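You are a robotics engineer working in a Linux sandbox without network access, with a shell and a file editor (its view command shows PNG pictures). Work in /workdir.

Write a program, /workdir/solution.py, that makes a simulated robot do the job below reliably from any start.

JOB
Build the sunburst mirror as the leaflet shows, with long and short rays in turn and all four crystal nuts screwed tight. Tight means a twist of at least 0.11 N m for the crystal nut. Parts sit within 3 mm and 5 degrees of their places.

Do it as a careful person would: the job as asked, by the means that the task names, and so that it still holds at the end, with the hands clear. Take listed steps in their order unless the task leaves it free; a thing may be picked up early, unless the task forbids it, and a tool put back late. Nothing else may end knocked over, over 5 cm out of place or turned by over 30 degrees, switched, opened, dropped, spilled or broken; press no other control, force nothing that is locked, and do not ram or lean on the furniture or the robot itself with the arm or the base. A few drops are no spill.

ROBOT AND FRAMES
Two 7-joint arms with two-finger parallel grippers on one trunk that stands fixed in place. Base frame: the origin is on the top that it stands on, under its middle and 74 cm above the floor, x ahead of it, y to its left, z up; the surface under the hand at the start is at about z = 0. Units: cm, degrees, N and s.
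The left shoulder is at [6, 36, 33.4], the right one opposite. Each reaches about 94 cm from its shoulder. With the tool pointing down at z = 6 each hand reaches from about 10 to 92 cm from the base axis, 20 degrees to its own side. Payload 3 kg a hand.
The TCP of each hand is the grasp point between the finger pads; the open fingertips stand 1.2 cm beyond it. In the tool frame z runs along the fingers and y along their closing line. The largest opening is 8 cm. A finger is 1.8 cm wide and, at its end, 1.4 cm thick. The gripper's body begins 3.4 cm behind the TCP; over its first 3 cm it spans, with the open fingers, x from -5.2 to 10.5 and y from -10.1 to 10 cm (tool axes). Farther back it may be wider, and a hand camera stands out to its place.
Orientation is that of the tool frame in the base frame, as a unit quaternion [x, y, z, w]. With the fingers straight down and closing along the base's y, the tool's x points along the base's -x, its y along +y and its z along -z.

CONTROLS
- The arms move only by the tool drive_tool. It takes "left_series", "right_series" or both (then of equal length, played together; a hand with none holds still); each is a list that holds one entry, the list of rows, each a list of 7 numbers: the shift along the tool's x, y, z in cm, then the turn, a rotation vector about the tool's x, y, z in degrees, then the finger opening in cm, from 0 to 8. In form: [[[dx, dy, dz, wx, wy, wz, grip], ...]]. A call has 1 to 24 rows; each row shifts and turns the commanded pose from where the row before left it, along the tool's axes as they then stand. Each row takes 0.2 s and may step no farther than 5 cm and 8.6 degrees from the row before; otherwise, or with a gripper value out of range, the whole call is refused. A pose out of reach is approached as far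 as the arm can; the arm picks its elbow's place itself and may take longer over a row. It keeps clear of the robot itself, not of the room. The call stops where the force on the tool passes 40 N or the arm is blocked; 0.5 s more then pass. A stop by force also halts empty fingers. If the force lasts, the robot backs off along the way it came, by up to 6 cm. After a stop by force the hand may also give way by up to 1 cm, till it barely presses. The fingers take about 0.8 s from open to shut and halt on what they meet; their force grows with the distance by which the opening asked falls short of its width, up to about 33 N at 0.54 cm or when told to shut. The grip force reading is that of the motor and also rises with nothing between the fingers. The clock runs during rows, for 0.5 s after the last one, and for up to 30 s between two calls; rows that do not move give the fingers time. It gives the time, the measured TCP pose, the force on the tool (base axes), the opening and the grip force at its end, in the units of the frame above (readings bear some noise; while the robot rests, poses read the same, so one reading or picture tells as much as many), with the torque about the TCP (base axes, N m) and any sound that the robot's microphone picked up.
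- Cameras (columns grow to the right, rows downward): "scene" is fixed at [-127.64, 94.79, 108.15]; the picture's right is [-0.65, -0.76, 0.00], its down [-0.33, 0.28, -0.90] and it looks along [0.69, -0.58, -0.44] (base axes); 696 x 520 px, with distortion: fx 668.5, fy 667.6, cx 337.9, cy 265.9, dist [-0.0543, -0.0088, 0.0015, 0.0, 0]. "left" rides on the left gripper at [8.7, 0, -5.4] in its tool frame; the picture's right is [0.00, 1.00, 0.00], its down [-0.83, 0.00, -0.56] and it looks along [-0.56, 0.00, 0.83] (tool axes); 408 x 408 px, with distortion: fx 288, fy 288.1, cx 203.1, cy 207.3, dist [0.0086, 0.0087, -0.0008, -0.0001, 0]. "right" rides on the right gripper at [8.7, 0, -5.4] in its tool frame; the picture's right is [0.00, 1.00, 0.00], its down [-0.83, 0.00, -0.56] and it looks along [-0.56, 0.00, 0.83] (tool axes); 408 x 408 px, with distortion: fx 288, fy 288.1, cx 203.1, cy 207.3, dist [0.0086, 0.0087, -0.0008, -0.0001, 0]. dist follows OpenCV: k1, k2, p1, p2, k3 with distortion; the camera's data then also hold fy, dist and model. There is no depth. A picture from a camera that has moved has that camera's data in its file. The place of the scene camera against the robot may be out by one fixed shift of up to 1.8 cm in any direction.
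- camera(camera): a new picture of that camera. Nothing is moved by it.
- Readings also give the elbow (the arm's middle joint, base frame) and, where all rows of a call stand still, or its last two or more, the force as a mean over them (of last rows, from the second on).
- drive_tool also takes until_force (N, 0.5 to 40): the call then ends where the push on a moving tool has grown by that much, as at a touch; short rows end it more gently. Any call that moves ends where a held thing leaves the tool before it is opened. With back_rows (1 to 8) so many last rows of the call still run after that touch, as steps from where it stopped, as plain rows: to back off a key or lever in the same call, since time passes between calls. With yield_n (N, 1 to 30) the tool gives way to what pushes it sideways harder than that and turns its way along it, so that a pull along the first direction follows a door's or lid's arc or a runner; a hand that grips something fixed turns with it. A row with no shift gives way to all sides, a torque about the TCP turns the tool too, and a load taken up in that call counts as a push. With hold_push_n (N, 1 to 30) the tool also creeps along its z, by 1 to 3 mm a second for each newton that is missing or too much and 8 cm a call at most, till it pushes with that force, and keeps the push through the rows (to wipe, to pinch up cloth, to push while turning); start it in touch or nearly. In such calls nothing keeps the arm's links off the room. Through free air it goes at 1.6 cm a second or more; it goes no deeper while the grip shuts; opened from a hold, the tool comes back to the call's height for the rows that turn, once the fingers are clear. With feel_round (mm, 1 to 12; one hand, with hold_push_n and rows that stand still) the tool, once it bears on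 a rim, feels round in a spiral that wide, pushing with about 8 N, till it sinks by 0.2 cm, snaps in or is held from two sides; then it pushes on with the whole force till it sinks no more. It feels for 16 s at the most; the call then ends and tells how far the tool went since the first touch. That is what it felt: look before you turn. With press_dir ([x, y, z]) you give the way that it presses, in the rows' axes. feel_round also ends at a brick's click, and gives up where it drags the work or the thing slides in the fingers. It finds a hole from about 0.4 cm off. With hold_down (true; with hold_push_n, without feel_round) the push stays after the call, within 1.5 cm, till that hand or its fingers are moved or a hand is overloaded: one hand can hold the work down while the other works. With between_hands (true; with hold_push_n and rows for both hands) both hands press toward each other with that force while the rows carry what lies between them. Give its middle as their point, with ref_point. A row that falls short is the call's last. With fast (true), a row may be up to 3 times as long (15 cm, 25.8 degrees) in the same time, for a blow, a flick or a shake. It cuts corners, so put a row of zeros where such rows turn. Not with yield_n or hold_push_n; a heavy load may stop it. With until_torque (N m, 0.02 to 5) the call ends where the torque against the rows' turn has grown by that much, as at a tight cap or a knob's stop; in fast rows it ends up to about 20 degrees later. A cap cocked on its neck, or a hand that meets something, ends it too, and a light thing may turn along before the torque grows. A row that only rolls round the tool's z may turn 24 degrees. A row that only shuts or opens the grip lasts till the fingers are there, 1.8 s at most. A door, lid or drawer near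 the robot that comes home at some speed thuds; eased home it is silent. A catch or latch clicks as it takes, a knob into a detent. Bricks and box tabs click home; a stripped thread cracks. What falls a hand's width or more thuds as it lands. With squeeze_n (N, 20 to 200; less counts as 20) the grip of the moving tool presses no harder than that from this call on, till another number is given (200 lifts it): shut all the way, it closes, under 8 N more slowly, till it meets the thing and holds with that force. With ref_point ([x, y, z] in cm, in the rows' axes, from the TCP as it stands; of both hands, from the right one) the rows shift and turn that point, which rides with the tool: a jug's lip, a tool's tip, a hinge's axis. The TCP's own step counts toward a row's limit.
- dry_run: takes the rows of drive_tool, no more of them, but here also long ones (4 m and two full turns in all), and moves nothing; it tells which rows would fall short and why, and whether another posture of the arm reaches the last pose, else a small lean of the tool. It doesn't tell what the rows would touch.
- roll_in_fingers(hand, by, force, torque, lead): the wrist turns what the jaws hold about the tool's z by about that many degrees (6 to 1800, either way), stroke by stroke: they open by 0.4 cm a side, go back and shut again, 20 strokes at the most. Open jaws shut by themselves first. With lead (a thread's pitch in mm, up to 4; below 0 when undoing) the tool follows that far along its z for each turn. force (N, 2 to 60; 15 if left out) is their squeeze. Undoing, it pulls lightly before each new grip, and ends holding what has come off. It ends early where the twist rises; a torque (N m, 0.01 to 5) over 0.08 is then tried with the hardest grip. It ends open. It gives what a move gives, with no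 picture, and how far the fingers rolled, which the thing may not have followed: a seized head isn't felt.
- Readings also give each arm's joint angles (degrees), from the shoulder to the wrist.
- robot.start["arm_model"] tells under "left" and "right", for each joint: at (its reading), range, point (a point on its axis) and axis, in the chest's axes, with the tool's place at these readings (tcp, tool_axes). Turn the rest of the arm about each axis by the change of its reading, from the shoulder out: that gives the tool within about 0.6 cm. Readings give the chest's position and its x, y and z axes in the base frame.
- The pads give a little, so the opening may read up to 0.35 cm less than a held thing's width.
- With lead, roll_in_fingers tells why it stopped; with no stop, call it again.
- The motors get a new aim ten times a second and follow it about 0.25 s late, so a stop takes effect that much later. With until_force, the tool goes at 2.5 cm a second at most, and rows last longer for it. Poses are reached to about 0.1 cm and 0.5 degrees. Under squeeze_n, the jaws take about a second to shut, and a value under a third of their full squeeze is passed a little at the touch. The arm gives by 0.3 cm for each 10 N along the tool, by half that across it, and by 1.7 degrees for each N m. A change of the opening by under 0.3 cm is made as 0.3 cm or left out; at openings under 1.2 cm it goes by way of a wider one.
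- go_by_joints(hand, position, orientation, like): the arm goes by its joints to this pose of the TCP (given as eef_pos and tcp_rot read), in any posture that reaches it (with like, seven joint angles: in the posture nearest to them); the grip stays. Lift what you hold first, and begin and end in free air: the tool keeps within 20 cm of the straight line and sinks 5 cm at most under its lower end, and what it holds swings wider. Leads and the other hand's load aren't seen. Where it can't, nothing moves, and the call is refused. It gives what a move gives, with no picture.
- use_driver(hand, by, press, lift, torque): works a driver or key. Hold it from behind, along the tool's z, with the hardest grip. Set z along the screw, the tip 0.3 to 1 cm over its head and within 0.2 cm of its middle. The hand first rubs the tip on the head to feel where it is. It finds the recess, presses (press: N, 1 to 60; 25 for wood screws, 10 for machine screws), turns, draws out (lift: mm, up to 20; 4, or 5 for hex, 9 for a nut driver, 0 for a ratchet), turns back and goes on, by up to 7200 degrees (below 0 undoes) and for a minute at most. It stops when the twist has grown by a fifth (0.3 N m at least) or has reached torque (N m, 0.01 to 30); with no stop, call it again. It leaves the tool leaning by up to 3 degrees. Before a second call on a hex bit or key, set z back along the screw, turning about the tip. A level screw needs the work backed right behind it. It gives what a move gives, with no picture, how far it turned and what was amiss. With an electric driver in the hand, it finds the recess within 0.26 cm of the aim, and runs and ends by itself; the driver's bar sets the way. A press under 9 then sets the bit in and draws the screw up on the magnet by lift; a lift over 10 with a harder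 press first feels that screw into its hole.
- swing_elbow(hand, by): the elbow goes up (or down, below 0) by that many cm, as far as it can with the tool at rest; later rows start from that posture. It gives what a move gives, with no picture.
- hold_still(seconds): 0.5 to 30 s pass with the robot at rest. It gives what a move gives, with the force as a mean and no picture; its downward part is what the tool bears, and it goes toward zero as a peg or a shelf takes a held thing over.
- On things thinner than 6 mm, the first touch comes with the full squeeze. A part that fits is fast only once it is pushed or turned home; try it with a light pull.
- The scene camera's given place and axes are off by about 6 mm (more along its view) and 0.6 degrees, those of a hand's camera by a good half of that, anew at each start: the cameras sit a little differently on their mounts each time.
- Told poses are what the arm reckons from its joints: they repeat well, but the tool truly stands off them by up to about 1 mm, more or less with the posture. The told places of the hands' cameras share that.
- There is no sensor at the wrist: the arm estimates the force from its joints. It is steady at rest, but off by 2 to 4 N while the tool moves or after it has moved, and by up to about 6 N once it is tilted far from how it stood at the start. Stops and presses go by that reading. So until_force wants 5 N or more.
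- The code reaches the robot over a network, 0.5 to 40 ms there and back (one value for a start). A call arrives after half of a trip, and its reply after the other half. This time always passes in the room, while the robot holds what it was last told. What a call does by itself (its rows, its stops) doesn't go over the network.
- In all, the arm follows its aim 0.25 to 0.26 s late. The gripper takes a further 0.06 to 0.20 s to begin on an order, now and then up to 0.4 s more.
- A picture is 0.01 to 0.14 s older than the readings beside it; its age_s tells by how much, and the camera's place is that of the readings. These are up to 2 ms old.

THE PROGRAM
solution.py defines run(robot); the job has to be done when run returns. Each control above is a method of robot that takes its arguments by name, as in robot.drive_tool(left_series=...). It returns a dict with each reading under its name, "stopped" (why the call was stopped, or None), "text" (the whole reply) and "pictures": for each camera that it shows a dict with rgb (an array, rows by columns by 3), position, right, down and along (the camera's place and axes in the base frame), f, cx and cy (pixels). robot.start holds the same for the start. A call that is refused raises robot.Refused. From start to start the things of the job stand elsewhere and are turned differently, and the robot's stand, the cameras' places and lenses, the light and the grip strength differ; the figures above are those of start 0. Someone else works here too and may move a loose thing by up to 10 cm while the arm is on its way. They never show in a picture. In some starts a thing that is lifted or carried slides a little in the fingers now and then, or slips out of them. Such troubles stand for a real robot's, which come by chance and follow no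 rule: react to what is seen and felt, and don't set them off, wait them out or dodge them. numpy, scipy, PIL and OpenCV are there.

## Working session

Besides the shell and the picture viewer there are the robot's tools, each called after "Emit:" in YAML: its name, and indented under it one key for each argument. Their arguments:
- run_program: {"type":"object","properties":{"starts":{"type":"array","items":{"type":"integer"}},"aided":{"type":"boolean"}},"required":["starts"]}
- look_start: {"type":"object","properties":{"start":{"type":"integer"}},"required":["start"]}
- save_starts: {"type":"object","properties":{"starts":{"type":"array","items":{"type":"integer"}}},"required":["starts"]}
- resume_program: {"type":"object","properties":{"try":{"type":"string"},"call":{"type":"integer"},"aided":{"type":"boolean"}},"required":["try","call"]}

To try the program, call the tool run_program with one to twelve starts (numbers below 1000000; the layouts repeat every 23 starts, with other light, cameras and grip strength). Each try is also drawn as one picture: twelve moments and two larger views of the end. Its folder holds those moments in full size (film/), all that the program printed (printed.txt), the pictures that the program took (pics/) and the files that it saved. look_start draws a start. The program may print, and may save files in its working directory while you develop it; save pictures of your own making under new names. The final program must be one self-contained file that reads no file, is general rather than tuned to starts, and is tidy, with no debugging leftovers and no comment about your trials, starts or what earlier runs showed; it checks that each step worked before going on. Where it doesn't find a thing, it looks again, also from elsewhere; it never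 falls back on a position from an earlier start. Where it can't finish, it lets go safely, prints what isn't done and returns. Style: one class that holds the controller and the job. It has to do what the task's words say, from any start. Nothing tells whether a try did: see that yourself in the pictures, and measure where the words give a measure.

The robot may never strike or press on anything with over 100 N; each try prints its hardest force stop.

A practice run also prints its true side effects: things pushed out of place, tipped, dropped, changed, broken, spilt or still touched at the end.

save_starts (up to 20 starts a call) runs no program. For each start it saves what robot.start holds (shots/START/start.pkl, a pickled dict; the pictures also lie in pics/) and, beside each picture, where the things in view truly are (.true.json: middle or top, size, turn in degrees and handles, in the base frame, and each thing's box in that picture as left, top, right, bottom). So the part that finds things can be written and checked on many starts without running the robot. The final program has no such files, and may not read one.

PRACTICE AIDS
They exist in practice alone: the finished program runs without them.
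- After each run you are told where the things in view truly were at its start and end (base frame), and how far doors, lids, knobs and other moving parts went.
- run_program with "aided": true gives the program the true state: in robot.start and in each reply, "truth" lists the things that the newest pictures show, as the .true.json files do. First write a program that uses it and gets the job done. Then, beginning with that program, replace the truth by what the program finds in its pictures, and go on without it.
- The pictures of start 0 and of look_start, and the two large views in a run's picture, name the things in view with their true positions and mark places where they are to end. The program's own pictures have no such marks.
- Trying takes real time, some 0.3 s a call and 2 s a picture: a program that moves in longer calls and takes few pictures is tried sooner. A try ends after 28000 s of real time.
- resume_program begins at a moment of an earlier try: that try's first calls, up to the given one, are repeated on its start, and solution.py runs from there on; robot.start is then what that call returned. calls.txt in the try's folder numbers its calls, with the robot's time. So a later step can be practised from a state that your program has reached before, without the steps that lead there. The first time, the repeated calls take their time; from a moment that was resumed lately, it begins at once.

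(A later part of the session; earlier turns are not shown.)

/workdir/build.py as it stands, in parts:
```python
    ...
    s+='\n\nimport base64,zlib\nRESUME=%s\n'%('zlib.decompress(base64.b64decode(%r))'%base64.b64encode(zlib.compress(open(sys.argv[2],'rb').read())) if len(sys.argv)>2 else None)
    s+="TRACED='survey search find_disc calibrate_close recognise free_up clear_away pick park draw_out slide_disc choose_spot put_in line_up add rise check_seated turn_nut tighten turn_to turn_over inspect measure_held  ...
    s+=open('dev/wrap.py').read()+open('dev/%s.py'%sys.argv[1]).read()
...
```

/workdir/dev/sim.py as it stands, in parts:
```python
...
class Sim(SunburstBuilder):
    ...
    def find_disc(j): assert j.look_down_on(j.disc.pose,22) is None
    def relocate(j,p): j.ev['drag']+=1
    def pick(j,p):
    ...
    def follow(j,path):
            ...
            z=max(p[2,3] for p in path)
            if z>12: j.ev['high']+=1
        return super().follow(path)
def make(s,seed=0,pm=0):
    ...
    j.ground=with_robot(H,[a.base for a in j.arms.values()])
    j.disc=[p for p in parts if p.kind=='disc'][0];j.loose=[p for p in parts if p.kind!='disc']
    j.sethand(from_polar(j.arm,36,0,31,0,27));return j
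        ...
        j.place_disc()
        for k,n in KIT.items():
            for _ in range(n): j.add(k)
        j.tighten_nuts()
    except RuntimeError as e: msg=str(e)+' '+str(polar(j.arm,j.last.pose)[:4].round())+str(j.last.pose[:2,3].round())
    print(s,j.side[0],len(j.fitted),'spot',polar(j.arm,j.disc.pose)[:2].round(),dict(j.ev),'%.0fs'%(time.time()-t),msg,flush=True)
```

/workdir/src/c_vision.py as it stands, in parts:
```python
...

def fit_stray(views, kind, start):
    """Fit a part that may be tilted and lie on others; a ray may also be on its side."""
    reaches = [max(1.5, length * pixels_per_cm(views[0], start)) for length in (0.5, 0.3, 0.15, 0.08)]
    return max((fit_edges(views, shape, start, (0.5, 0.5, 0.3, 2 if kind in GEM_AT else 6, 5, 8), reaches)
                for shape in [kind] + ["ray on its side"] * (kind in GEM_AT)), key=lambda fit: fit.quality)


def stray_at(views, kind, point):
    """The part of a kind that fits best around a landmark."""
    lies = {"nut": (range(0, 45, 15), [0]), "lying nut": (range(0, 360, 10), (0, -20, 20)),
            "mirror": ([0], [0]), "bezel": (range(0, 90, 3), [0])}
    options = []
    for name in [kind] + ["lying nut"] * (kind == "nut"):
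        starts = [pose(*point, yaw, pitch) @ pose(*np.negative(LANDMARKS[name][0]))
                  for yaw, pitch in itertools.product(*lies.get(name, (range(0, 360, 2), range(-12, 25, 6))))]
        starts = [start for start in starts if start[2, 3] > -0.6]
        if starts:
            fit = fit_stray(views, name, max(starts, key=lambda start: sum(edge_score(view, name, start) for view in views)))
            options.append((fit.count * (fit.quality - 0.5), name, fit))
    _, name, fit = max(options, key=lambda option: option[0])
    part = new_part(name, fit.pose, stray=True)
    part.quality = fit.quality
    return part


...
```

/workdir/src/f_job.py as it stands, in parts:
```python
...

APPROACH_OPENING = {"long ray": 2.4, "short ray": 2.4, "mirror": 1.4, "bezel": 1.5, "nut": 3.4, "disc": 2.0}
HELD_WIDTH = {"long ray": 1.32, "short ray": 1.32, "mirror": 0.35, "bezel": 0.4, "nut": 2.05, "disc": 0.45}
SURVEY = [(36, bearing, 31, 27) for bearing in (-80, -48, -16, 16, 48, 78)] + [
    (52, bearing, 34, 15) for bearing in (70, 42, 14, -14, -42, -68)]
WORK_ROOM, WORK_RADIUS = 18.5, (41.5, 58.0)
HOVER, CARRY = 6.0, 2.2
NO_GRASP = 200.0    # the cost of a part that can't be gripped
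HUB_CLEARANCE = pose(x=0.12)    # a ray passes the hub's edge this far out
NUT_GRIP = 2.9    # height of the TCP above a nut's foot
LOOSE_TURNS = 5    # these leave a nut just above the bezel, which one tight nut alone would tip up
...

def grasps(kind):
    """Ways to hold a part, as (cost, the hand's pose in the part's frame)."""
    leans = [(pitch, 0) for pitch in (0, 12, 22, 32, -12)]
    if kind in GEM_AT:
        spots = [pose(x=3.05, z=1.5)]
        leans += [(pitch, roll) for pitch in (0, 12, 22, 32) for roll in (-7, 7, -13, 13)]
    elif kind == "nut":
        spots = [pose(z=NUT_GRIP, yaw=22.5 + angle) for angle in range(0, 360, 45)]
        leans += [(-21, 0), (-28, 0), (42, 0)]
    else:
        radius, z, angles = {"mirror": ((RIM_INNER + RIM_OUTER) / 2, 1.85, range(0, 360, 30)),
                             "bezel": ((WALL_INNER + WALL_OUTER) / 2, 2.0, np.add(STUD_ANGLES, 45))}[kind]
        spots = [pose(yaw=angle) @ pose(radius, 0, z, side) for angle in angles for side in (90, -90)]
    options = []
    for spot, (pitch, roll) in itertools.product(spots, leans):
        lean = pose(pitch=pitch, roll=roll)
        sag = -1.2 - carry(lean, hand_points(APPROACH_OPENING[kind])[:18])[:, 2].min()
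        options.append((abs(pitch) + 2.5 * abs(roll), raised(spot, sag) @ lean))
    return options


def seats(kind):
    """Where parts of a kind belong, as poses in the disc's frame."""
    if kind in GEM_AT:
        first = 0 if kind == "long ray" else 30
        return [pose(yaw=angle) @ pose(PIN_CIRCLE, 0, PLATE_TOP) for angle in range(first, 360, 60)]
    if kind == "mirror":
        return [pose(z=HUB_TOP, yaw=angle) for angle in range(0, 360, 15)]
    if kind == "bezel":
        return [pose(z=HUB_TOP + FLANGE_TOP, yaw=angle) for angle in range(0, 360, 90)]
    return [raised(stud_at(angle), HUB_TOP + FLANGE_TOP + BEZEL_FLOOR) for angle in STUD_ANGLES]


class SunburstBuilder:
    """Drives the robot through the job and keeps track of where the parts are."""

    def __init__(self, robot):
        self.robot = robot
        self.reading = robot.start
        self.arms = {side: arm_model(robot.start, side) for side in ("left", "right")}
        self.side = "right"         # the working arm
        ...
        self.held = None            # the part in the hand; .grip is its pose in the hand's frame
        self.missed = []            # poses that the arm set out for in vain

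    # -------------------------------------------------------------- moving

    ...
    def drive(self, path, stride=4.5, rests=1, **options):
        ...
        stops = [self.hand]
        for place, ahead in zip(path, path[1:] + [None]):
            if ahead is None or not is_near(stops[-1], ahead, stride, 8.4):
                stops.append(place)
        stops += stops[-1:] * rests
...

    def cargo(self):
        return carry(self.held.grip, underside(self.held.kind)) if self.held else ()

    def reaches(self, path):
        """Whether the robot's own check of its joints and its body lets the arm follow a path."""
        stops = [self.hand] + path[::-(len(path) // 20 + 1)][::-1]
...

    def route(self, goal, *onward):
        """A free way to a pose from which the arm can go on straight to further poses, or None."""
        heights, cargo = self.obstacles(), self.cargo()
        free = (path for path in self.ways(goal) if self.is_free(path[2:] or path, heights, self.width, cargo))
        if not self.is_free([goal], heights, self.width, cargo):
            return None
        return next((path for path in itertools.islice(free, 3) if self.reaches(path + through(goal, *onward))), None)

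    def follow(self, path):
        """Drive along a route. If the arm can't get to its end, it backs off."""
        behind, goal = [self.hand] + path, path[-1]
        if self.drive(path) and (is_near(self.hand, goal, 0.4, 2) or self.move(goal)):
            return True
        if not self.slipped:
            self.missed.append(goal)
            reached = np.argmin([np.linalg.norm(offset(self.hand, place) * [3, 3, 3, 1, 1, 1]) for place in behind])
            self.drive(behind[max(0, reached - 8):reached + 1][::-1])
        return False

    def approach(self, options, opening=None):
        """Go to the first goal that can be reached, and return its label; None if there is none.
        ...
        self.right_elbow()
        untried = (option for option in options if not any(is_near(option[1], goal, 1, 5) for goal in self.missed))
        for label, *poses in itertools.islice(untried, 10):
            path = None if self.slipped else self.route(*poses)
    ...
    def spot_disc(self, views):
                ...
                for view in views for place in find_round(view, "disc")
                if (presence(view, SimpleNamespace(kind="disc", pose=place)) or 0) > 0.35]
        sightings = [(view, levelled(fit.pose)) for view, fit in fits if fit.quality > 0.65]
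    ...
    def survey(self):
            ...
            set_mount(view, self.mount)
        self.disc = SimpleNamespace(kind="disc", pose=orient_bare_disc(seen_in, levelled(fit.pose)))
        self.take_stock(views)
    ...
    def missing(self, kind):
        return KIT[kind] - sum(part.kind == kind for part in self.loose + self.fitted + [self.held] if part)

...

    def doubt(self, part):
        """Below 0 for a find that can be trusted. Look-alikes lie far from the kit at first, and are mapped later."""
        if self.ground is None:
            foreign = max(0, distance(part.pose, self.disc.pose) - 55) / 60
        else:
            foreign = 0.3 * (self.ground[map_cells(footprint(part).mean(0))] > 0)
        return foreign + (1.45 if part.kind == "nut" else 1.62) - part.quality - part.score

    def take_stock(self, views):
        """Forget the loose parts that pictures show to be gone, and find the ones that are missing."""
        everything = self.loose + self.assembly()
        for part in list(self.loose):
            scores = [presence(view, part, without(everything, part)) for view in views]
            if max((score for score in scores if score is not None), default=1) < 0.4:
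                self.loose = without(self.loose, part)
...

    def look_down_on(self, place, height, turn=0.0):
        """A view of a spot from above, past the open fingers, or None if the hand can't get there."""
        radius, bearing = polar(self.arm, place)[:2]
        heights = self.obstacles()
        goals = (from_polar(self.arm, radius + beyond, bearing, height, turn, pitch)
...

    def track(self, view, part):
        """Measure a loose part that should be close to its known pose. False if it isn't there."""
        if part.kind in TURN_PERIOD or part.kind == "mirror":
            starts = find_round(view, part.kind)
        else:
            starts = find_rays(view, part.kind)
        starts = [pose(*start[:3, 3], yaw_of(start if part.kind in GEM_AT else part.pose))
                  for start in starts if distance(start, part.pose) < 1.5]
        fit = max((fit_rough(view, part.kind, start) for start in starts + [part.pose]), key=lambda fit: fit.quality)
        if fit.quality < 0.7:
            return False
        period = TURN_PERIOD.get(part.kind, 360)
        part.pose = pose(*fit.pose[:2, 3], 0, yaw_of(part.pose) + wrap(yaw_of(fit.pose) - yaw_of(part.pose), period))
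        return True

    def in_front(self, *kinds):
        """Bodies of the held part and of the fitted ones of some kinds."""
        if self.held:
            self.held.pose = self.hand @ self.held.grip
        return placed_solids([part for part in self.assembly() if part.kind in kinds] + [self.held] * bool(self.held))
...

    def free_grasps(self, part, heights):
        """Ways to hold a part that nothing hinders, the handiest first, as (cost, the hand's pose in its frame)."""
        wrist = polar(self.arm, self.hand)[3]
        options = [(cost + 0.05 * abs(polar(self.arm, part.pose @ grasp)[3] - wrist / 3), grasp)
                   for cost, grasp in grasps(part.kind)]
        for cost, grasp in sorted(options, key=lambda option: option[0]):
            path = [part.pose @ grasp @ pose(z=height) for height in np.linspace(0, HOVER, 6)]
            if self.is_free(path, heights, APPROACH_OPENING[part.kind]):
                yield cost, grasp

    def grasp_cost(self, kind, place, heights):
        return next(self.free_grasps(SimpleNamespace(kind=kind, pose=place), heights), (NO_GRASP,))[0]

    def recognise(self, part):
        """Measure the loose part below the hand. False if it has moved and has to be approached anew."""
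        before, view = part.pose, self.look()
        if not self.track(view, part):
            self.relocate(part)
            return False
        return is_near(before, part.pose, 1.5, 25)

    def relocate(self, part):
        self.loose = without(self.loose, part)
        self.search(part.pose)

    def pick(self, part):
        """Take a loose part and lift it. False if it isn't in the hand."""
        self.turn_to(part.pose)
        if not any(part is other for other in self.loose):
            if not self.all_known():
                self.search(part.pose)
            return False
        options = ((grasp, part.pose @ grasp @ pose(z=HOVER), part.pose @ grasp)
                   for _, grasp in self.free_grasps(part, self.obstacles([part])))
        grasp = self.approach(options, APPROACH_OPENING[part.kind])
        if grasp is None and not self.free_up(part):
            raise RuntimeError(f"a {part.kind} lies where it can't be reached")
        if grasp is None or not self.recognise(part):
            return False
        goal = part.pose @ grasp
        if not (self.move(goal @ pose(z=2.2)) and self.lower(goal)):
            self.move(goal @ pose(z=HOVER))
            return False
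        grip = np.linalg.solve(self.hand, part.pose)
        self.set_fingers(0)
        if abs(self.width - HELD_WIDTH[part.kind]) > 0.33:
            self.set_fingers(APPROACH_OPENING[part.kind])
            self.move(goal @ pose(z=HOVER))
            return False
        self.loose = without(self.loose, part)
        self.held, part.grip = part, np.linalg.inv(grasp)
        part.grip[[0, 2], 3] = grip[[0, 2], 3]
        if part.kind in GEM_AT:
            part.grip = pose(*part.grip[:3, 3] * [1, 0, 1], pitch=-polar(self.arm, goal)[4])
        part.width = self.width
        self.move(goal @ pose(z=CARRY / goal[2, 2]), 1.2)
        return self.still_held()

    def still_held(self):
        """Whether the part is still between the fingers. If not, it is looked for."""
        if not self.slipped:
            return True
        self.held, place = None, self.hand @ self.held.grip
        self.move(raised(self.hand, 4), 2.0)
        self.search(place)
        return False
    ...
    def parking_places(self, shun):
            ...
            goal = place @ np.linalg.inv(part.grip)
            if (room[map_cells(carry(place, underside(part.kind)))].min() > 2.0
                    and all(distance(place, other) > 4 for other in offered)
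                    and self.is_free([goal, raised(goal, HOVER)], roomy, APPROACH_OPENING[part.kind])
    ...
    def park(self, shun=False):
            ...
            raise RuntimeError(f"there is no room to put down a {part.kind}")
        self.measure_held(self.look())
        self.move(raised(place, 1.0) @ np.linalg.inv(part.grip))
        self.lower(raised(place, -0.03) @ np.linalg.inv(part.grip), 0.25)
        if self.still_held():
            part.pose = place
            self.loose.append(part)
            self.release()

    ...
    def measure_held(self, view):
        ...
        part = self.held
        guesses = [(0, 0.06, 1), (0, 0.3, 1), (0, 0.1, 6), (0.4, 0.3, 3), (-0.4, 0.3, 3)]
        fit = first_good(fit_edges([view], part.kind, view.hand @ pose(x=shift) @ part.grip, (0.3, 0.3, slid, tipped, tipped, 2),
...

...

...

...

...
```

View /workdir/v/a.png

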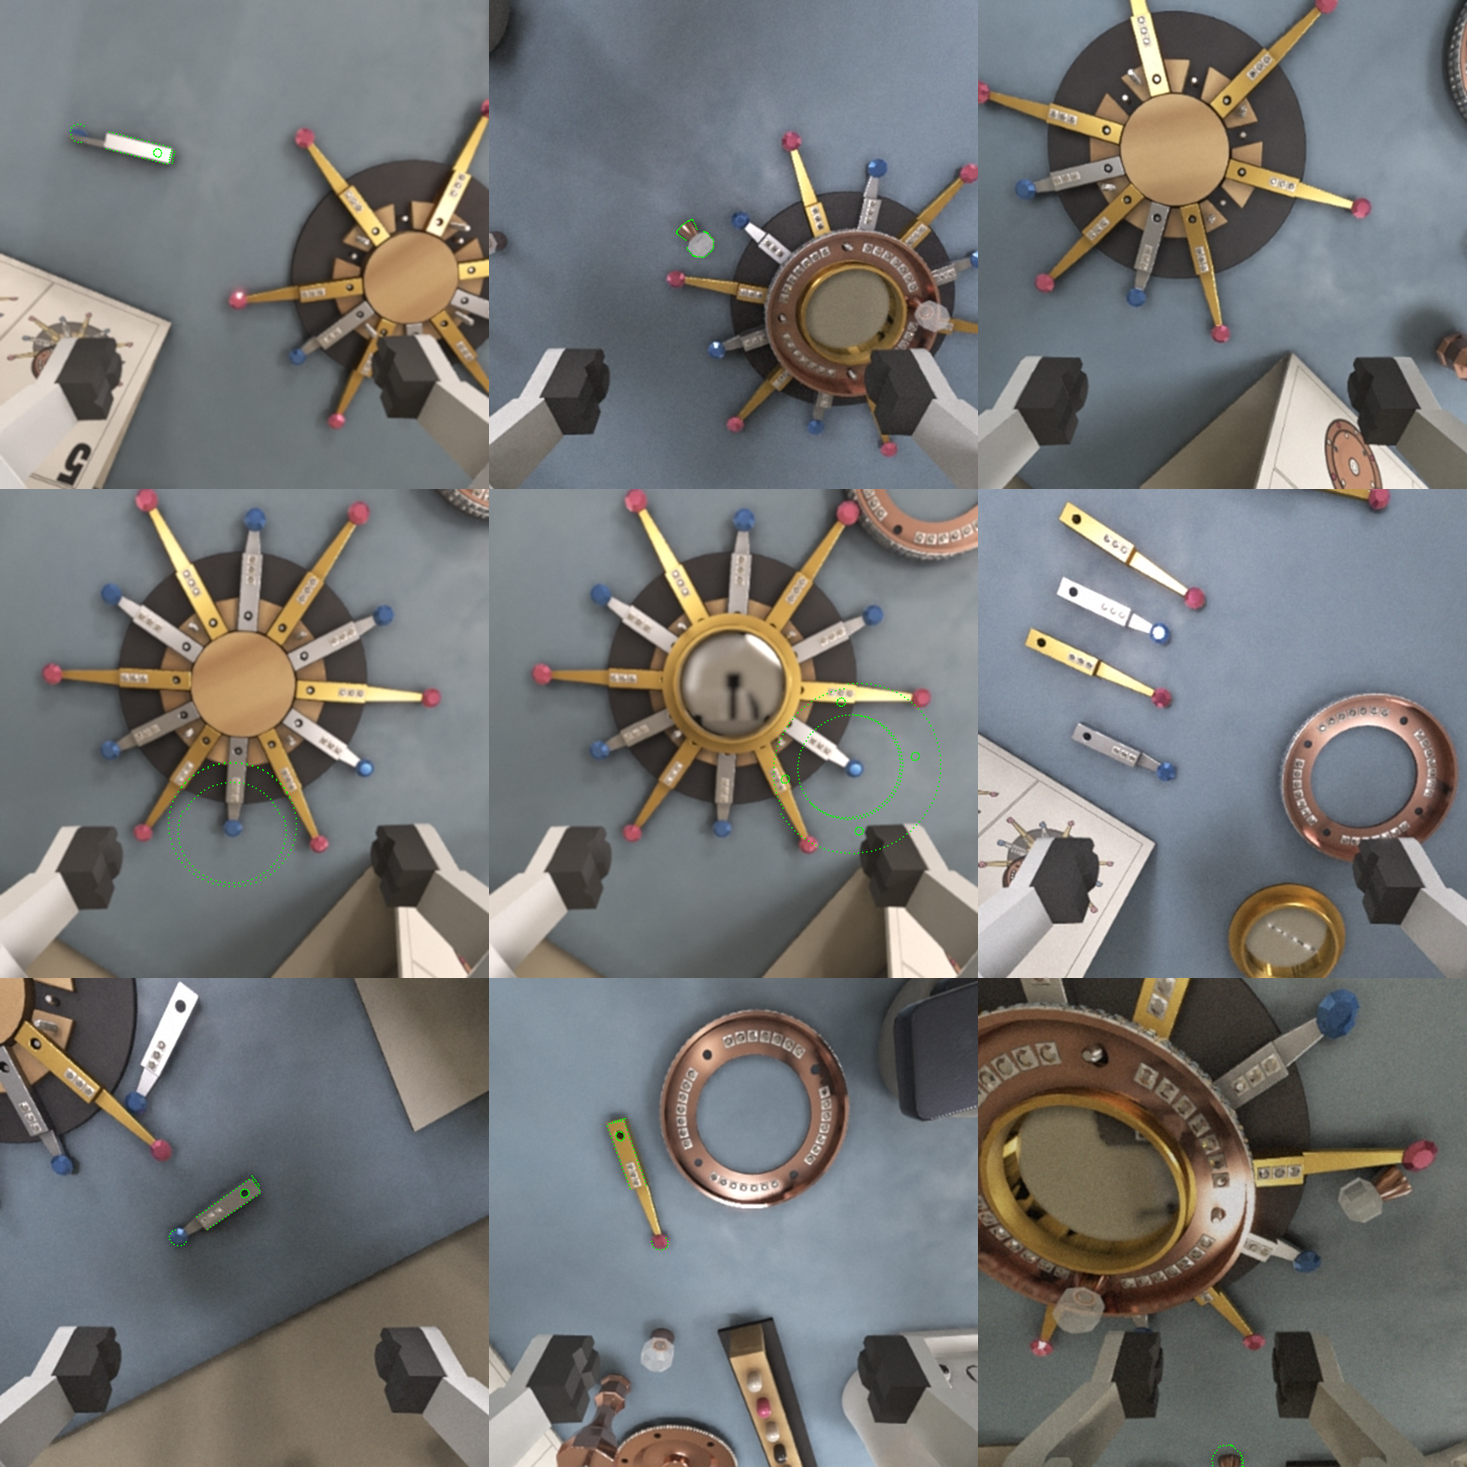

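```bash
cd /workdir; cat > /tmp/e.py <<'E'
import sys;sys.path.insert(0,'.')
from ed import *
fn('c','fit_stray','''
def fit_stray(views, kind, start):
    """Fit a part that may be tilted and lie on others; a ray may also be on its side."""
    tipped = (2, 5) if kind in GEM_AT else (2, 2) if kind.endswith("nut") else (6, 6)
    reaches = [max(1.5, length * pixels_per_cm(views[0], start)) for length in (0.5, 0.3, 0.15, 0.08)]
    return max((fit_edges(views, shape, start, (0.5, 0.5, 0.3, *tipped, 8), reaches)
                for shape in [kind] + ["ray on its side"] * (kind in GEM_AT)), key=lambda fit: fit.quality)
''')
fn('c','stray_at','''
def stray_at(views, kind, point):
    """The part of a kind that fits best around a landmark."""
    options = []
    for name in [kind] + ["lying nut"] * (kind == "nut"):
        yaws = range(0, TURN_PERIOD.get(name, 360), {"mirror": 360, "nut": 15, "lying nut": 10}.get(name, 2))
        starts = [pose(*point, yaw, pitch) @ pose(*np.negative(LANDMARKS[name][0]))
                  for yaw in yaws for pitch in (range(-12, 25, 6) if kind in GEM_AT else [0])]
        starts = [start for start in starts if start[2, 3] > -0.6]
        if starts:
            start = max(starts, key=lambda place: sum(edge_score(view, name, place) for view in views))
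            options.append((fit_stray(views, name, start), name))
    fit, name = max(options, key=lambda option: option[0].count * (option[0].quality - 0.5))
    part = new_part(name, fit.pose, stray=True)
    part.quality = fit.quality
    return part
''')
# ---------------- job
rep('f','''APPROACH_OPENING = {"long ray": 2.4, "short ray": 2.4, "mirror": 1.4, "bezel": 1.5, "nut": 3.4, "disc": 2.0}
HELD_WIDTH = {"long ray": 1.32, "short ray": 1.32, "mirror": 0.35, "bezel": 0.4, "nut": 2.05, "disc": 0.45}
''','''APPROACH_OPENING = {"long ray": 2.4, "short ray": 2.4, "mirror": 1.4, "bezel": 1.5, "nut": 3.4, "lying nut": 3.2,
                    "disc": 2.0}
HELD_WIDTH = {"long ray": 1.3, "short ray": 1.3, "mirror": 0.35, "bezel": 0.4, "nut": 2.05, "lying nut": 2.05}
SEAT_SLACK = {"long ray": 0.35, "short ray": 0.35, "mirror": 0.35, "bezel": 0.3, "nut": 0.09}
''')
rep('f','HOVER, CARRY = 6.0, 2.2','HOVER, CARRY = 6.0, 1.0')
rep('f','''NUT_GRIP = 2.9 ''','''RAY_GRIP = 3.05    # how far from its hole a ray is held
RIGHTING = 50, -28    # the hand's lean as it takes a lying nut, and as it stands it up
NUT_GRIP = 2.9 ''')
fn('f','grasps','''
def grasps(kind):
    """Ways to hold a part, as (cost, the hand's pose in the part's frame)."""
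    leans = [(pitch, 0) for pitch in (0, 12, 22, 32, -12)]
    if kind in GEM_AT:
        spots = [(0, pose(RAY_GRIP, 0, 1.5)), (50, pose(1.5, 0, 1.5)), (60, pose(0, 0, 1.5))]
        leans += [(pitch, roll) for pitch in (0, 12, 22, 32) for roll in (-7, 7, -13, 13)]
    elif kind == "nut":
        spots = [(0, pose(z=NUT_GRIP, yaw=22.5 + angle)) for angle in range(0, 360, 45)]
        leans += [(-21, 0), (-28, 0), (42, 0)]
    elif kind == "lying nut":
        spots = [(20, pose(z=1.4))]
        leans += [(RIGHTING[0], 0)]
    else:
        radius, z, angles = {"mirror": ((RIM_INNER + RIM_OUTER) / 2, 1.85, range(0, 360, 30)),
                             "bezel": ((WALL_INNER + WALL_OUTER) / 2, 2.0, np.add(STUD_ANGLES, 45))}[kind]
        spots = [(0, pose(yaw=angle) @ pose(radius, 0, z, side)) for angle in angles for side in (90, -90)]
    options = []
    for (cost, spot), (pitch, roll) in itertools.product(spots, leans):
        lean = pose(pitch=pitch, roll=roll)
        sag = -1.2 - carry(lean, hand_points(APPROACH_OPENING[kind])[:18])[:, 2].min()
        options.append((0 if pitch == RIGHTING[0] else cost + abs(pitch) + 2.5 * abs(roll), raised(spot, sag) @ lean))
    return options


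def holds_well(part):
    """Whether a part sits in the hand so that it can be put in."""
    hand = np.linalg.inv(part.grip)
    return (not part.stray and tilt_of(hand) < (4 if part.kind == "nut" else 15)
            and (part.kind not in GEM_AT or hand[0, 3] > RAY_GRIP - 0.7))


def hugging(start, path, heights, points):
    """A path on which points of the hand keep close to the table, and rise only where there is something to clear."""
    swept = np.array([carry(place, points) for place in path])
    levels = np.array([place[2, 3] for place in path])
    needs = levels + (np.maximum(heights[map_cells(swept)] + 0.5, CARRY) - swept[..., 2]).max(1)
    needs[[0, -1]] = np.maximum(needs, levels)[[0, -1]]
    apart = abs(np.subtract.outer(range(len(path)), range(len(path))))
    low = [raised(place, lift) for place, lift in zip(path, (needs - 0.5 * (apart - 3).clip(0)).max(1) - levels)]
    return straight(start, low[0]) + low[1:] + straight(low[-1], path[-1])
''')
rep('f','''        self.missed = []            # poses that the arm set out for in vain
''','''        self.missed = []            # poses that the arm set out for in vain
        self.mirages = []           # finds that did not stand a closer look
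''')
rep('f','''        for place, ahead in zip(path, path[1:] + [None]):
            if ahead is None or not is_near(stops[-1], ahead, stride, 8.4):
''','''        for behind, place, ahead in zip(stops + path, path, path[1:] + [None]):
            if (ahead is None or not is_near(stops[-1], ahead, stride, 8.4)
                    or np.linalg.norm((behind - 2 * place + ahead)[:3, 3]) > 0.8):
''')
fn('f','cargo','''
    def cargo(self):
        """Points under the held part; a stray one may hang lower than is known."""
        return carry(self.held.grip, underside(self.held.kind) - [0, 0, CARRY * self.held.stray]) if self.held else ()
''')
fn('f','route','''
    def route(self, goal, *onward):
        """A free way to a pose from which the arm can go on straight to further poses, or None.

        A part is carried close to the table where that can be done.
        """
        heights, cargo, start, low = self.obstacles(), self.cargo(), self.hand, []
        if not self.is_free([goal], heights, self.width, cargo):
            return None
        if self.held:
            points = np.vstack([hand_points(self.width), cargo])
            low = [hugging(start, path, heights, points) for path in itertools.islice(self.ways(goal), 8)]
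            low = sorted((path for path in low if max(place[2, 3] for place in path) < 14),
                         key=lambda path: sum(place[2, 3] for place in path))
        free = (path for path in itertools.chain(low, self.ways(goal))
                if self.is_free([place for place in path[2:] if not is_near(levelled(place), levelled(start), 0.05, 0.5)]
                                or [goal], heights, self.width, cargo))
        return next((path for path in itertools.islice(free, 3) if self.reaches(path + through(goal, *onward))), None)
''')
rep('f','''        if self.drive(path) and (is_near''','''        if self.drive(path, 2.5 if self.held else 4.5) and (is_near''')
rep('f','presence(view, SimpleNamespace(kind="disc", pose=place))','presence(view, new_part("disc", place))')
rep('f','''SimpleNamespace(kind="disc", pose=orient_bare_disc(seen_in, levelled(fit.pose)))''','''new_part("disc", orient_bare_disc(seen_in, levelled(fit.pose)))''')
rep('f','sum(part.kind == kind for part in self.loose + self.fitted + [self.held] if part)','sum(part.kind.endswith(kind) for part in self.loose + self.fitted + [self.held] if part)')
fn('f','doubt','''
    def doubt(self, part):
        """Below 0 for a find that can be trusted. Look-alikes lie far from the kit at first, and are mapped later."""
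        if self.ground is None:
            foreign = max(0, distance(part.pose, self.disc.pose) - 55) / 60
        else:
            foreign = 0.3 * (self.ground[map_cells(footprint(part).mean(0))] > 0) + 0.2 * self.strikes(part)
        perched = np.linalg.norm((footprint(part) - self.disc.pose[:3, 3])[:, :2], axis=1).min() < PLATE_RADIUS - 0.8
        return foreign + perched + (1.45 if part.kind == "nut" else 1.62) - part.quality - part.score

    def strikes(self, part):
        """How often a part was seen in the same place in vain."""
        return sum(other.kind == part.kind and distance(other.pose, part.pose) < 1.5 for other in self.mirages)
''')
rep('f','''        for part in list(self.loose):
            scores''','''        for part in [part for part in self.loose if not part.stray]:
            scores''')
rep('f','''    def look_down_on(self, place, height, turn=0.0):
        """A view of a spot from above, past the open fingers, or None if the hand can't get there."""
        radius, bearing = polar(self.arm, place)[:2]
''','''    def take_strays(self, views, place):
        """Find missing parts that have fallen over, or onto others, around a spot."""
        for kind in KIT:
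            for _ in range(self.missing(kind)):
                points = [point for point in find_landmarks(views, kind, place, self.loose + self.fitted)
                          if not self.ground[map_cells(point)]]
                found = [stray_at(views, kind, point) for point in points[:3 if kind in GEM_AT else 8]]
                for part in found:
                    part.quality -= 0.08 * self.strikes(part)
                self.loose += [part for part in sorted(found, key=lambda part: -part.quality)[:1] if part.quality > 0.6]

    def look_down_on(self, place, height, turn=0.0):
        """A view of a spot from above, or with a turn from its side, or None if the hand can't get there."""
        radius, bearing = polar(self.arm, place)[:2]
        bearing -= 9 * turn / max(radius, 30)
''')
fn('f','search','''
    def search_around(self, place):
        """Look for missing parts around a spot. True if none is missing any more."""
        views = []
        for height, turn in ((22, 0), (22, 40), (22, -40)):
            view = self.look_down_on(place, height, turn)
            if view is not None:
                views.append(view)
                self.track_disc(view)
                self.take_stock([view])
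                if self.all_known():
                    return True
        if views:
            self.take_strays(views, place)
        return self.all_known()

    def search(self, place):
        """Look around a spot, and then all over the table, for parts that are not where they were thought to be."""
        if self.search_around(place):
            return
        self.find_disc()
        for twist in (0, 40, -40):
            if not self.all_known() and self.rise():
                self.take_stock(self.sweep(twist))
            if self.all_known() or self.search_around(place if twist else self.disc.pose):
                return
        raise RuntimeError(f"a {next(filter(self.missing, KIT))} was not found")
''')
fn('f','track','''
    def track(self, view, part):
        """Measure a loose part that should be close to its known pose. False if it isn't there."""
        if part.stray:
            fit = fit_stray([view], part.kind, part.pose)
        else:
            starts = find_rays(view, part.kind) if part.kind in GEM_AT else find_round(view, part.kind)
            starts = [pose(*start[:3, 3], yaw_of(start if part.kind in GEM_AT else part.pose))
                      for start in starts if distance(start, part.pose) < 1.5]
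            fit = max((fit_rough(view, part.kind, start) for start in starts + [part.pose]), key=lambda fit: fit.quality)
        if fit.quality < (0.6 if part.stray else 0.7):
            return False
        period, yaw = TURN_PERIOD.get(part.kind, 360), yaw_of(part.pose)
        part.pose = fit.pose if part.stray else pose(*fit.pose[:2, 3], 0, yaw + wrap(yaw_of(fit.pose) - yaw, period))
        if part.kind in GEM_AT:
            part.rolled = roll_of(view, part)
            part.stray |= part.rolled != 0
        return True
''')
fn('f','free_grasps','''
    def free_grasps(self, part, heights):
        """Ways to hold a part that nothing hinders, the handiest first, as (cost, the hand's pose in its frame).

        For a stray part it has to do if the fingers get near enough to feel their way down.
        """
        wrist = polar(self.arm, self.hand)[3]
        options = [(cost + 40 * short + 0.05 * abs(polar(self.arm, part.pose @ grasp)[3] - wrist / 3), short, grasp)
                   for cost, grasp in grasps(part.kind) for short in ((0, 0.5, 1.0, 1.6) if part.stray else [0])]
        for cost, short, grasp in sorted(options, key=lambda option: option[0]):
            path = [part.pose @ grasp @ pose(z=height) for height in np.linspace(short, HOVER, 6)]
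            if (not short or tilt_of(grasp) < 25) and self.is_free(path, heights, APPROACH_OPENING[part.kind]):
                yield cost, grasp
''')
rep('f','''        return next(self.free_grasps(SimpleNamespace(kind=kind, pose=place), heights), (NO_GRASP,))[0]''',
'''        return next(self.free_grasps(new_part(kind, place), heights), (NO_GRASP,))[0]''')
fn('f','effort','''
    def effort(self, part):
        """How awkward it is to fetch a loose part."""
        return next(self.free_grasps(part, self.obstacles([part])), (NO_GRASP,))[0] + 0.2 * distance(part.pose, self.hand)
''')
rep('f','NO_GRASP = 200.0','NO_GRASP = 300.0')
fn('f','recognise','''
    def recognise(self, part):
        """Measure the loose part below the hand. False if it has moved and has to be approached anew."""
        before, view = part.pose, self.look()
        if not self.track(view, part):
            self.dismiss(part)
            return False
        return is_near(before, part.pose, 1.5, 25)
''')
fn('f','relocate','''
    def relocate(self, part):
        self.loose = without(self.loose, part)
        self.search(part.pose)

    def dismiss(self, part):
        """Look anew for a part that was not as it seemed."""
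        self.mirages.append(part)
        self.relocate(part)
''')
fn('f','pick','''
    def pick(self, part):
        """Take a loose part and lift it. False if it isn't in the hand."""
        self.turn_to(part.pose)
        if not any(part is other for other in self.loose):
            if not self.all_known():
                self.search(part.pose)
            return False
        options = ((grasp, part.pose @ grasp @ pose(z=HOVER), part.pose @ grasp)
                   for _, grasp in self.free_grasps(part, self.obstacles([part])))
        grasp = self.approach(options, APPROACH_OPENING[part.kind])
        if grasp is None and not self.free_up(part):
            if self.strikes(part) > 1:
                raise RuntimeError(f"a {part.kind} lies where it can't be reached")
            self.dismiss(part)
        if grasp is None or not self.recognise(part) or part.rolled and self.roll_over(part):
            return False
        goal = part.pose @ grasp
        if not self.close_on(part, goal):
            self.missed += [goal @ pose(z=HOVER)] * part.stray
            self.move(goal @ pose(z=HOVER))
            self.dismiss(part)
            return False
        self.loose = without(self.loose, part)
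        self.held, part.width = part, self.width
        part.grip = np.linalg.solve(self.hand, part.pose)
        pitch = Rotation.from_matrix(grasp[:3, :3]).as_euler("ZYX", degrees=True)[1]
        if part.kind in GEM_AT:
            part.grip = pose(*part.grip[:3, 3] * [1, 0, 1], pitch=-pitch)
        elif part.kind == "lying nut" and pitch > RIGHTING[0] - 1:
            crystal = carry(part.grip, [0, 0, NUT_FLAT]) * [1, 0, 1]
            part.kind, part.stray = "nut", False
            part.grip = pose(*crystal, pitch=-RIGHTING[1]) @ pose(z=-NUT_MIDDLE, yaw=22.5)
        else:
            part.grip[:3, :3], part.grip[1, 3] = grasp[:3, :3].T, np.linalg.inv(grasp)[1, 3]
        self.move(self.hand @ pose(z=(3 if part.stray else CARRY) / goal[2, 2]), 1.2)
        return self.still_held()

    def close_on(self, part, goal):
        """Go down to a pose and shut the fingers. If they find no such part there, they open again."""
        if not self.move(goal @ pose(z=3.2 if part.stray else 2.2)):
            return False
        if not self.lower(goal):
            if not part.stray or not is_near(self.hand, goal, 1.2, 5):
                return False
            self.move(raised(self.hand, 0.1))
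        self.set_fingers(0)
        if abs(self.width - HELD_WIDTH[part.kind]) < 0.33:
            return True
        self.set_fingers(APPROACH_OPENING[part.kind])
        return False

    def roll_over(self, ray):
        """Roll a ray that lies the wrong way up by a quarter turn, with a fingertip. False if there is no room."""
        stops = [levelled(ray.pose) @ pose(RAY_GRIP, ray.rolled * side, tips + 1.2)
                 for side, tips in ((0, HOVER), (0, 0.5), (0.25, 0.5), (1.0, 1.3), (2.0, 1.5), (2.0, HOVER))]
        if (ray.pose[2, 3] > 0.4 or not self.is_free(through(*stops), self.obstacles([ray]), self.opening)
                or not self.approach([(True, *stops)])):
            return False
        self.move(raised(stops[1], 1.5))
        self.drive(through(self.hand, *stops[1:-1], step=0.1), 0.25, until_force=10.0)
        self.move(raised(self.hand, HOVER))
        self.relocate(ray)
        return True
''')
rep('f','''            if (room[map_cells(carry(place, underside(part.kind)))].min() > 2.0
''','''            if (room[map_cells(carry(place, underside(part.kind)))].min() > (4.0 if part.rolled else 2.0)
''')
rep('f','''            part.pose = place
            self.loose.append(part)
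''','''            part.pose, part.stray = place, part.rolled != 0 or part.kind == "lying nut"
            self.loose.append(part)
''')
rep('f','''        self.measure_held(self.look())
        self.move(raised(place, 1.0) @ np.linalg.inv(part.grip))
''','''        if not part.rolled and self.measure_held(self.look()):
            self.move(raised(place, CARRY) @ np.linalg.inv(part.grip))
''')
rep('f','''        guesses = [(0, 0.06, 1), (0, 0.3, 1), (0, 0.1, 6), (0.4, 0.3, 3), (-0.4, 0.3, 3)]
''','''        guesses = [(0, 0.06, 1), (0, 0.3, 1), (0, 0.1, 6), (0.4, 0.3, 3), (-0.4, 0.3, 3)]
        if part.kind.endswith("nut"):
            guesses = [(shift, 0.04, 0.5) for shift in (0, 0.3, -0.3)]
''')
rep('f','''        if self.grasp_cost(part.kind, part.pose, self.obstacles([part] + neighbours)) < NO_GRASP <= self.effort(part):''',
'''        if self.effort(part) >= NO_GRASP and any(self.free_grasps(part, self.obstacles([part] + neighbours))):''')
fn('f','fingertip_touches','''
    def fingertip_touches(self, ray, heights):
        """Poses of the shut hand that can draw a ray along, the best first, as (pose, whether it only pulls).

        The fingertip presses on the ray's top; that of a steeply leaning hand does better behind an edge.
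        """
        tops = [(x, 0, RAY_TOP - 0.4) for x in (2.3, 3.6, 0.9, -0.6)]
        hooks = (GEM_AT[ray.kind] - 1.6, 0, 0.65), (3.0, -2.4, 0.45), (RAY_END + 0.85, 0, 0.7), (3.0, 2.4, 0.45)
        touches = []
        for pitch, turn in itertools.product((10, -10, 22, -20, 32, 42, 50), (0, -20, 20, -40, 40, -65, 65)):
            yaw = polar(self.arm, ray.pose @ pose(x=3))[1] + turn
            askew = wrap(yaw - yaw_of(ray.pose), 90)
            spots = [(8 * abs(top[0] - 2.3) + 60 * (pitch > 32), top, False) for top in tops]
            spots += [(0.5 * abs(askew), hooks[round((yaw - yaw_of(ray.pose)) / 90) % 4], True)] * (pitch >= 32)
            for cost, spot, pulls in spots:
                touch = pose(*carry(ray.pose, spot), yaw, pitch) @ pose(-0.9 * np.sign(pitch), 0, 1.2)
                if (self.is_free([touch @ pose(z=height) for height in np.linspace(0.4, HOVER, 6)], heights, 0)
                        and not self.was_missed(touch @ pose(z=HOVER))):
                    touches.append((cost + abs(pitch) + 0.15 * abs(turn), touch, pulls))
        return [option[1:] for option in sorted(touches, key=lambda option: option[0])]
''')
rep('f','''        untried = (option for option in options if not any(is_near(option[1], goal, 1, 5) for goal in self.missed))
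''','''        untried = (option for option in options if not self.was_missed(option[1]))
''')
rep('f','''    def approach(self, options''','''    def was_missed(self, goal):
        return any(is_near(goal, other, 1, 5) for other in self.missed)

    def approach(self, options''')
rep('f','''            if not fixed[map_cells(swept)].any():''','''            if (fixed[map_cells(swept)] < swept[:, 2] + 0.3).all():''')
rep('f','''                for touch in touches:
                    path''','''                for touch, pulls in touches:
                    if pulls and levelled(touch)[:3, 0] @ shift[:3, 3] < 0.85 * np.linalg.norm(shift[:3, 3]):
                        continue
                    path''')
fn('f','draw_out','''
    def draw_out(self, ray, touch, shift):
        """Draw a ray along with a fingertip. False if the arm can't get there."""
        if not self.approach([(True, touch @ pose(z=HOVER), touch, shift @ touch)], 0):
            return False
        self.missed.append(touch @ pose(z=HOVER))
        touch = np.linalg.solve(ray.pose, touch)
        if self.recognise(ray):
            touch = ray.pose @ touch
            self.move(raised(touch, 1.3), 2.0)
            pressed = not self.lower(touch, 0.25)
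            start = raised(self.hand, -0.25 * pressed)
            self.move(start)
            self.move(shift @ start, 1.0, until_force=20.0)
            ray.pose = pose(*(self.hand - touch)[:2, 3]) @ ray.pose
            self.move(raised(self.hand, HOVER))
            self.relocate(ray)
        return True
''')
rep('f','''                self.move(raised(goal, 0.1), 0.8)
                self.disc.pose = pose(*(self.hand[:3, 3] - grasp[:3, 3])) @ self.disc.pose
''','''                arrived = self.move(raised(goal, 0.1), 0.8, until_force=16.0)
                self.disc.pose = pose(*(self.hand - grasp)[:2, 3]) @ self.disc.pose
                if not arrived:
                    self.ground[map_cells(self.disc.pose[:3, 3] + heading * (PLATE_RADIUS + 1))] = 1
''')
rep('f','''        room = room_around(self.ground > 0)
        for _ in range(40):
''','''        for _ in range(40):
            room = room_around(self.ground > 0)
''')
fn('f','sink','''
    def sink(self, seat):
        """Lower the lined-up part onto its seat, feeling for the way in if it hangs. False if it doesn't get there."""
        part = self.held
        rest, slack = THREAD_LENGTH if part.kind == "nut" else 0, SEAT_SLACK[part.kind]

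        def is_down():
            return offset(self.disc.pose @ seat, self.hand @ part.grip)[2] - rest < slack

        stops = [self.above(seat, rest - 0.08)]
        if part.kind in GEM_AT:
            stops[:0] = self.above(seat @ HUB_CLEARANCE, 1.1), self.above(seat, 0.95)
        self.drive(through(self.hand, *stops, step=0.08), 0.17, until_force=7.0)
        if not (is_down() or self.slipped):
            self.drive([self.hand], rests=4, hold_push_n=6.0, feel_round=2.5,
                       press_dir=(-(self.hand @ HAND_TO_TOOL)[2, :3]).tolist())
            slack += 0.03
        return is_down() and not self.slipped and (part.kind == "nut" or self.is_seated(self.look(), part.kind, seat))
''')
rep('f','''        if part.kind == "nut" and tilt_of(part.grip) > 4:
            return self.park()
        if part.kind in GEM_AT:
            outsides, high, close, aside = (2.5, 0), CARRY + 0.2 - PLATE_TOP, 1.55, HUB_CLEARANCE''','''        if not holds_well(part):
            return self.park()
        if part.kind in GEM_AT:
            outsides, high, close, aside = (2.5, 0), 1.8, 1.55, HUB_CLEARANCE''')
rep('f','''            for _ in range(3):
                self.move(self.above(seat @ aside''','''            for _ in range(2):
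                self.move(self.above(seat @ aside''')
rep('f','''                    return self.check_seated(part)
            if not self.slipped:
                self.drive(through(self.hand, self.above(seat, high), self.above(entry, high)), 1.5)
''','''                    return self.check_seated(part)
            if not self.slipped:
                self.move(raised(self.hand, high + 1 - offset(self.disc.pose @ seat, self.hand @ part.grip)[2]), 1.0)
''')
rep('f','''        if self.still_held():
            self.park()
        self.find_disc()
''','''        if self.still_held():
            self.park()
        self.find_disc()
''')
fn('f','check_seated','''
    def check_seated(self, part):
        view = self.look()
        if not (self.track_disc(view) and self.is_seated(view, part.kind, part.seat)):
            self.inspect([part])

    def inspect(self, parts):
        """Look at fitted parts from above. Those that aren't on their seats count as loose again, and are looked for."""
        for height, turn in ((18, 0), (18, 40), (18, -40), (24, 0)):
            view = self.look_down_on(self.disc.pose, height, turn)
            if view is not None and self.track_disc(view):
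                parts = [part for part in parts if not self.is_seated(view, part.kind, part.seat)]
            else:
                self.find_disc()
            if not parts:
                return True
        self.fitted = without(self.fitted, *parts)
        self.search(self.disc.pose)
        return False
''')
fn('f','add','''
    def add(self, kind):
        """Take a step toward bringing a part of a kind to its place. Stray parts are cleared up first."""
        if kind in GEM_AT:
            self.place_disc()
        if not self.all_known():
            self.search(self.hand)
        parts = [part for part in self.loose if part.stray] or [part for part in self.loose if part.kind == kind]
        if self.pick(min(parts, key=self.effort)):
            self.put_in()

    def lacking(self):
        """The kinds of parts that are still to be put in, in the leaflet's order."""
        return [kind for kind, count in KIT.items() if sum(part.kind == kind for part in self.fitted) < count]
''')
fn('f','build','''
    def build(self):
        self.choose_arm()
        self.survey()
        self.calibrate_close()
        self.place_disc()
        self.calibrate_close()
        in_vain = 0
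        while self.lacking():
            kind, count = self.lacking()[0], len(self.fitted)
            if in_vain > 20:
                raise RuntimeError(f"a {kind} would not go in")
            if kind != "mirror" or self.inspect(self.fitted):
                self.add(kind)
            in_vain = 0 if len(self.fitted) > count else in_vain + 1
        self.tighten_nuts()

    def withdraw(self):
        """Put down what the hand still holds, and lift it clear."""
        if self.held:
            self.lower(raised(self.hand, -self.hand[2, 3]))
            self.release()
        if self.ground is not None:
            self.rise()
''')
fn('f','run','''
def run(robot):
    builder = SunburstBuilder(robot)
    try:
        builder.build()
    except (RuntimeError, robot.Refused) as trouble:
        undone = [f"{kind} fitting" for kind in builder.lacking()] + ["nut tightening"]
        print(f"Stopped because {trouble}. Not done: {', '.join(undone)}.")
    builder.withdraw()
''')
E
python /tmp/e.py
cat > dev/m5.py <<'E'
def main(j):
    try: j.build()
    finally:
        if j.ground is not None: checkpoint(j,'last')
        j.withdraw()
E
sed -i "s/turn_over inspect/roll_over dismiss close_on search_around take_strays inspect/" build.py
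python - <<'E'
s=open('dev/sim.py').read()
s=s.replace('''        for k,n in KIT.items():
            for _ in range(n): j.add(k)
''','''        for _ in range(80):
            if j.lacking(): j.add(j.lacking()[0])
''').replace("j.disc=[p for p in parts","parts=[new_part(p.kind,p.pose) for p in parts];j.disc=[p for p in parts").replace("    def relocate(j,p): j.ev['drag']+=1","    def relocate(j,p): j.ev['reloc']+=1\n    def draw_out(j,r,t,s):\n        ok=super().draw_out(r,t,s);j.ev['drag%d/%.1f'%(polar(j.arm,t)[4],t[2,3])]+=ok;return ok")
s=s.replace("if z>12: j.ev['high']+=1","j.ev['high']+=z>12;j.zs+=[carry(p,j.cargo())[:,2].min() for p in path]").replace("j.w=0;","j.w=0;j.zs=[];").replace("'%.0fs'%(time.time()-t)","'z>2: %.2f of %d'%(np.mean(np.array(j.zs)>2),len(j.zs)),'%.0fs'%(time.time()-t)")
open('dev/sim.py','w').write(s)
E
export OMP_NUM_THREADS=1 OPENBLAS_NUM_THREADS=1; python build.py && (timeout 560 python dev/sim.py 0 0 0 1 2 3 4 5 6 7 8 9 10 11 > /tmp/s1 2>&1 & timeout 560 python dev/sim.py 0 0 12 13 14 15 16 17 18 19 20 21 22 > /tmp/s2 2>&1; wait; cat /tmp/s1 /tmp/s2 | sed 's/np.int64//g' | cut -c1-200)
```

```text
0 r 18 spot [42. 56.] {'park': 8, 'high': (0), 'reloc': 2, 'drag49/1.9': 1, 'slide': 1, 'drag-10/2.1': 1} z>2: 0.50 of 1785 30s ok
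1 r 18 spot [57. 46.] {'park': 9, 'high': (0), 'slide': 1} z>2: 0.57 of 1848 14s ok
2 r 18 spot [42. 54.] {'park': 10, 'high': (8), 'slide': 1} z>2: 0.66 of 1766 28s ok
3 r 18 spot [48. 42.] {'park': 7, 'high': (0), 'slide': 1} z>2: 0.34 of 1752 17s ok
4 r 18 spot [54. 42.] {'park': 8, 'high': (0), 'slide': 1, 'noik': 1, 'reloc': 1, 'drag10/2.1': 1} z>2: 0.41 of 1731 21s ok
5 r 18 spot [51. 38.] {'park': 8, 'high': (0), 'slide': 1, 'reloc': 2, 'drag31/2.1': 1, 'drag10/2.1': 1} z>2: 0.56 of 1492 26s ok
6 r 18 spot [48. 68.] {'park': 9, 'high': (0), 'slide': 1, 'noik': 1, 'reloc': 2, 'drag31/2.1': 1, 'drag10/2.1': 1} z>2: 0.56 of 1996 27s ok
7 r 18 spot [50. 52.] {'park': 9, 'high': (2), 'clear': 2, 'reloc': 1, 'drag10/2.1': 1, 'slide': 1} z>2: 0.28 of 1706 22s ok
8 r 18 spot [42. 62.] {'park': 9, 'high': (1), 'slide': 1, 'clear': 2, 'reloc': 2, 'drag10/2.1': 2} z>2: 0.42 of 1677 27s ok
9 r 18 spot [45. 64.] {'park': 9, 'high': (0), 'slide': 1, 'reloc': 1, 'drag10/2.1': 1} z>2: 0.40 of 1812 29s ok
10 r 18 spot [42. 40.] {'park': 8, 'high': (0), 'slide': 1, 'reloc': 2, 'drag31/2.1': 1, 'drag10/2.1': 1} z>2: 0.33 of 1592 25s ok
11 r 18 spot [42. 60.] {'park': 7, 'high': (1), 'slide': 1, 'reloc': 2, 'drag49/1.9': 1, 'drag10/2.1': 1} z>2: 0.59 of 1964 23s ok
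12 r 18 spot [50. 42.] {'park': 8, 'high': (0), 'slide': 1, 'reloc': 1, 'drag31/2.1': 1} z>2: 0.40 of 1996 24s ok
13 r 18 spot [47. 44.] {'park': 9, 'high': (0), 'slide': 1, 'noik': 1, 'reloc': 2, 'drag31/2.1': 1, 'drag10/2.1': 1} z>2: 0.43 of 1589 25s ok
14 r 18 spot [56. 38.] {'park': 6, 'high': (0), 'slide': 1, 'reloc': 1, 'drag-9/2.1': 1} z>2: 0.39 of 1534 18s ok
15 r 18 spot [42. 52.] {'park': 11, 'high': (0), 'slide': 1, 'reloc': 2, 'drag31/2.1': 1, 'drag10/2.1': 1} z>2: 0.59 of 1651 23s ok
16 l 18 spot [ 42. -60.] {'park': 10, 'high': (1), 'clear': 2, 'reloc': 2, 'drag10/2.1': 1, 'slide': 1, 'drag41/2.1': 1} z>2: 0.69 of 1414 27s ok
17 l 18 spot [ 42. -60.] {'park': 12, 'high': (0), 'slide': 1, 'reloc': 3, 'drag50/2.3': 1, 'noik': 1, 'drag42/2.3': 1, 'drag42/1.9': 1} z>2: 0.42 of 1362 38s ok
18 r 18 spot [51. 58.] {'park': 9, 'high': (0), 'reloc': 1, 'drag10/2.1': 1, 'slide': 1} z>2: 0.37 of 1922 20s ok
19 r 18 spot [48. 68.] {'park': 10, 'high': (0), 'slide': 1, 'reloc': 1, 'drag31/2.1': 1} z>2: 0.28 of 1606 26s ok
20 l 18 spot [47. 38.] {'park': 6, 'high': (0), 'slide': 1, 'clear': 1, 'reloc': 2, 'drag31/2.1': 1, 'drag-10/2.1': 1} z>2: 0.40 of 1584 33s ok
21 l 18 spot [ 57. -50.] {'park': 9, 'high': (0), 'slide': 1, 'reloc': 5, 'drag-9/2.1': 1, 'drag50/1.9': 1, 'drag50/2.3': 1, 'noik': 1, 'drag31/2.3': 1, 'drag10/2.1': 1} z>2: 0.59 of 1550 45s ok
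22 r 18 spot [57. 44.] {'park': 7, 'high': (0), 'slide': 1} z>2: 0.22 of 1541 13s ok
```

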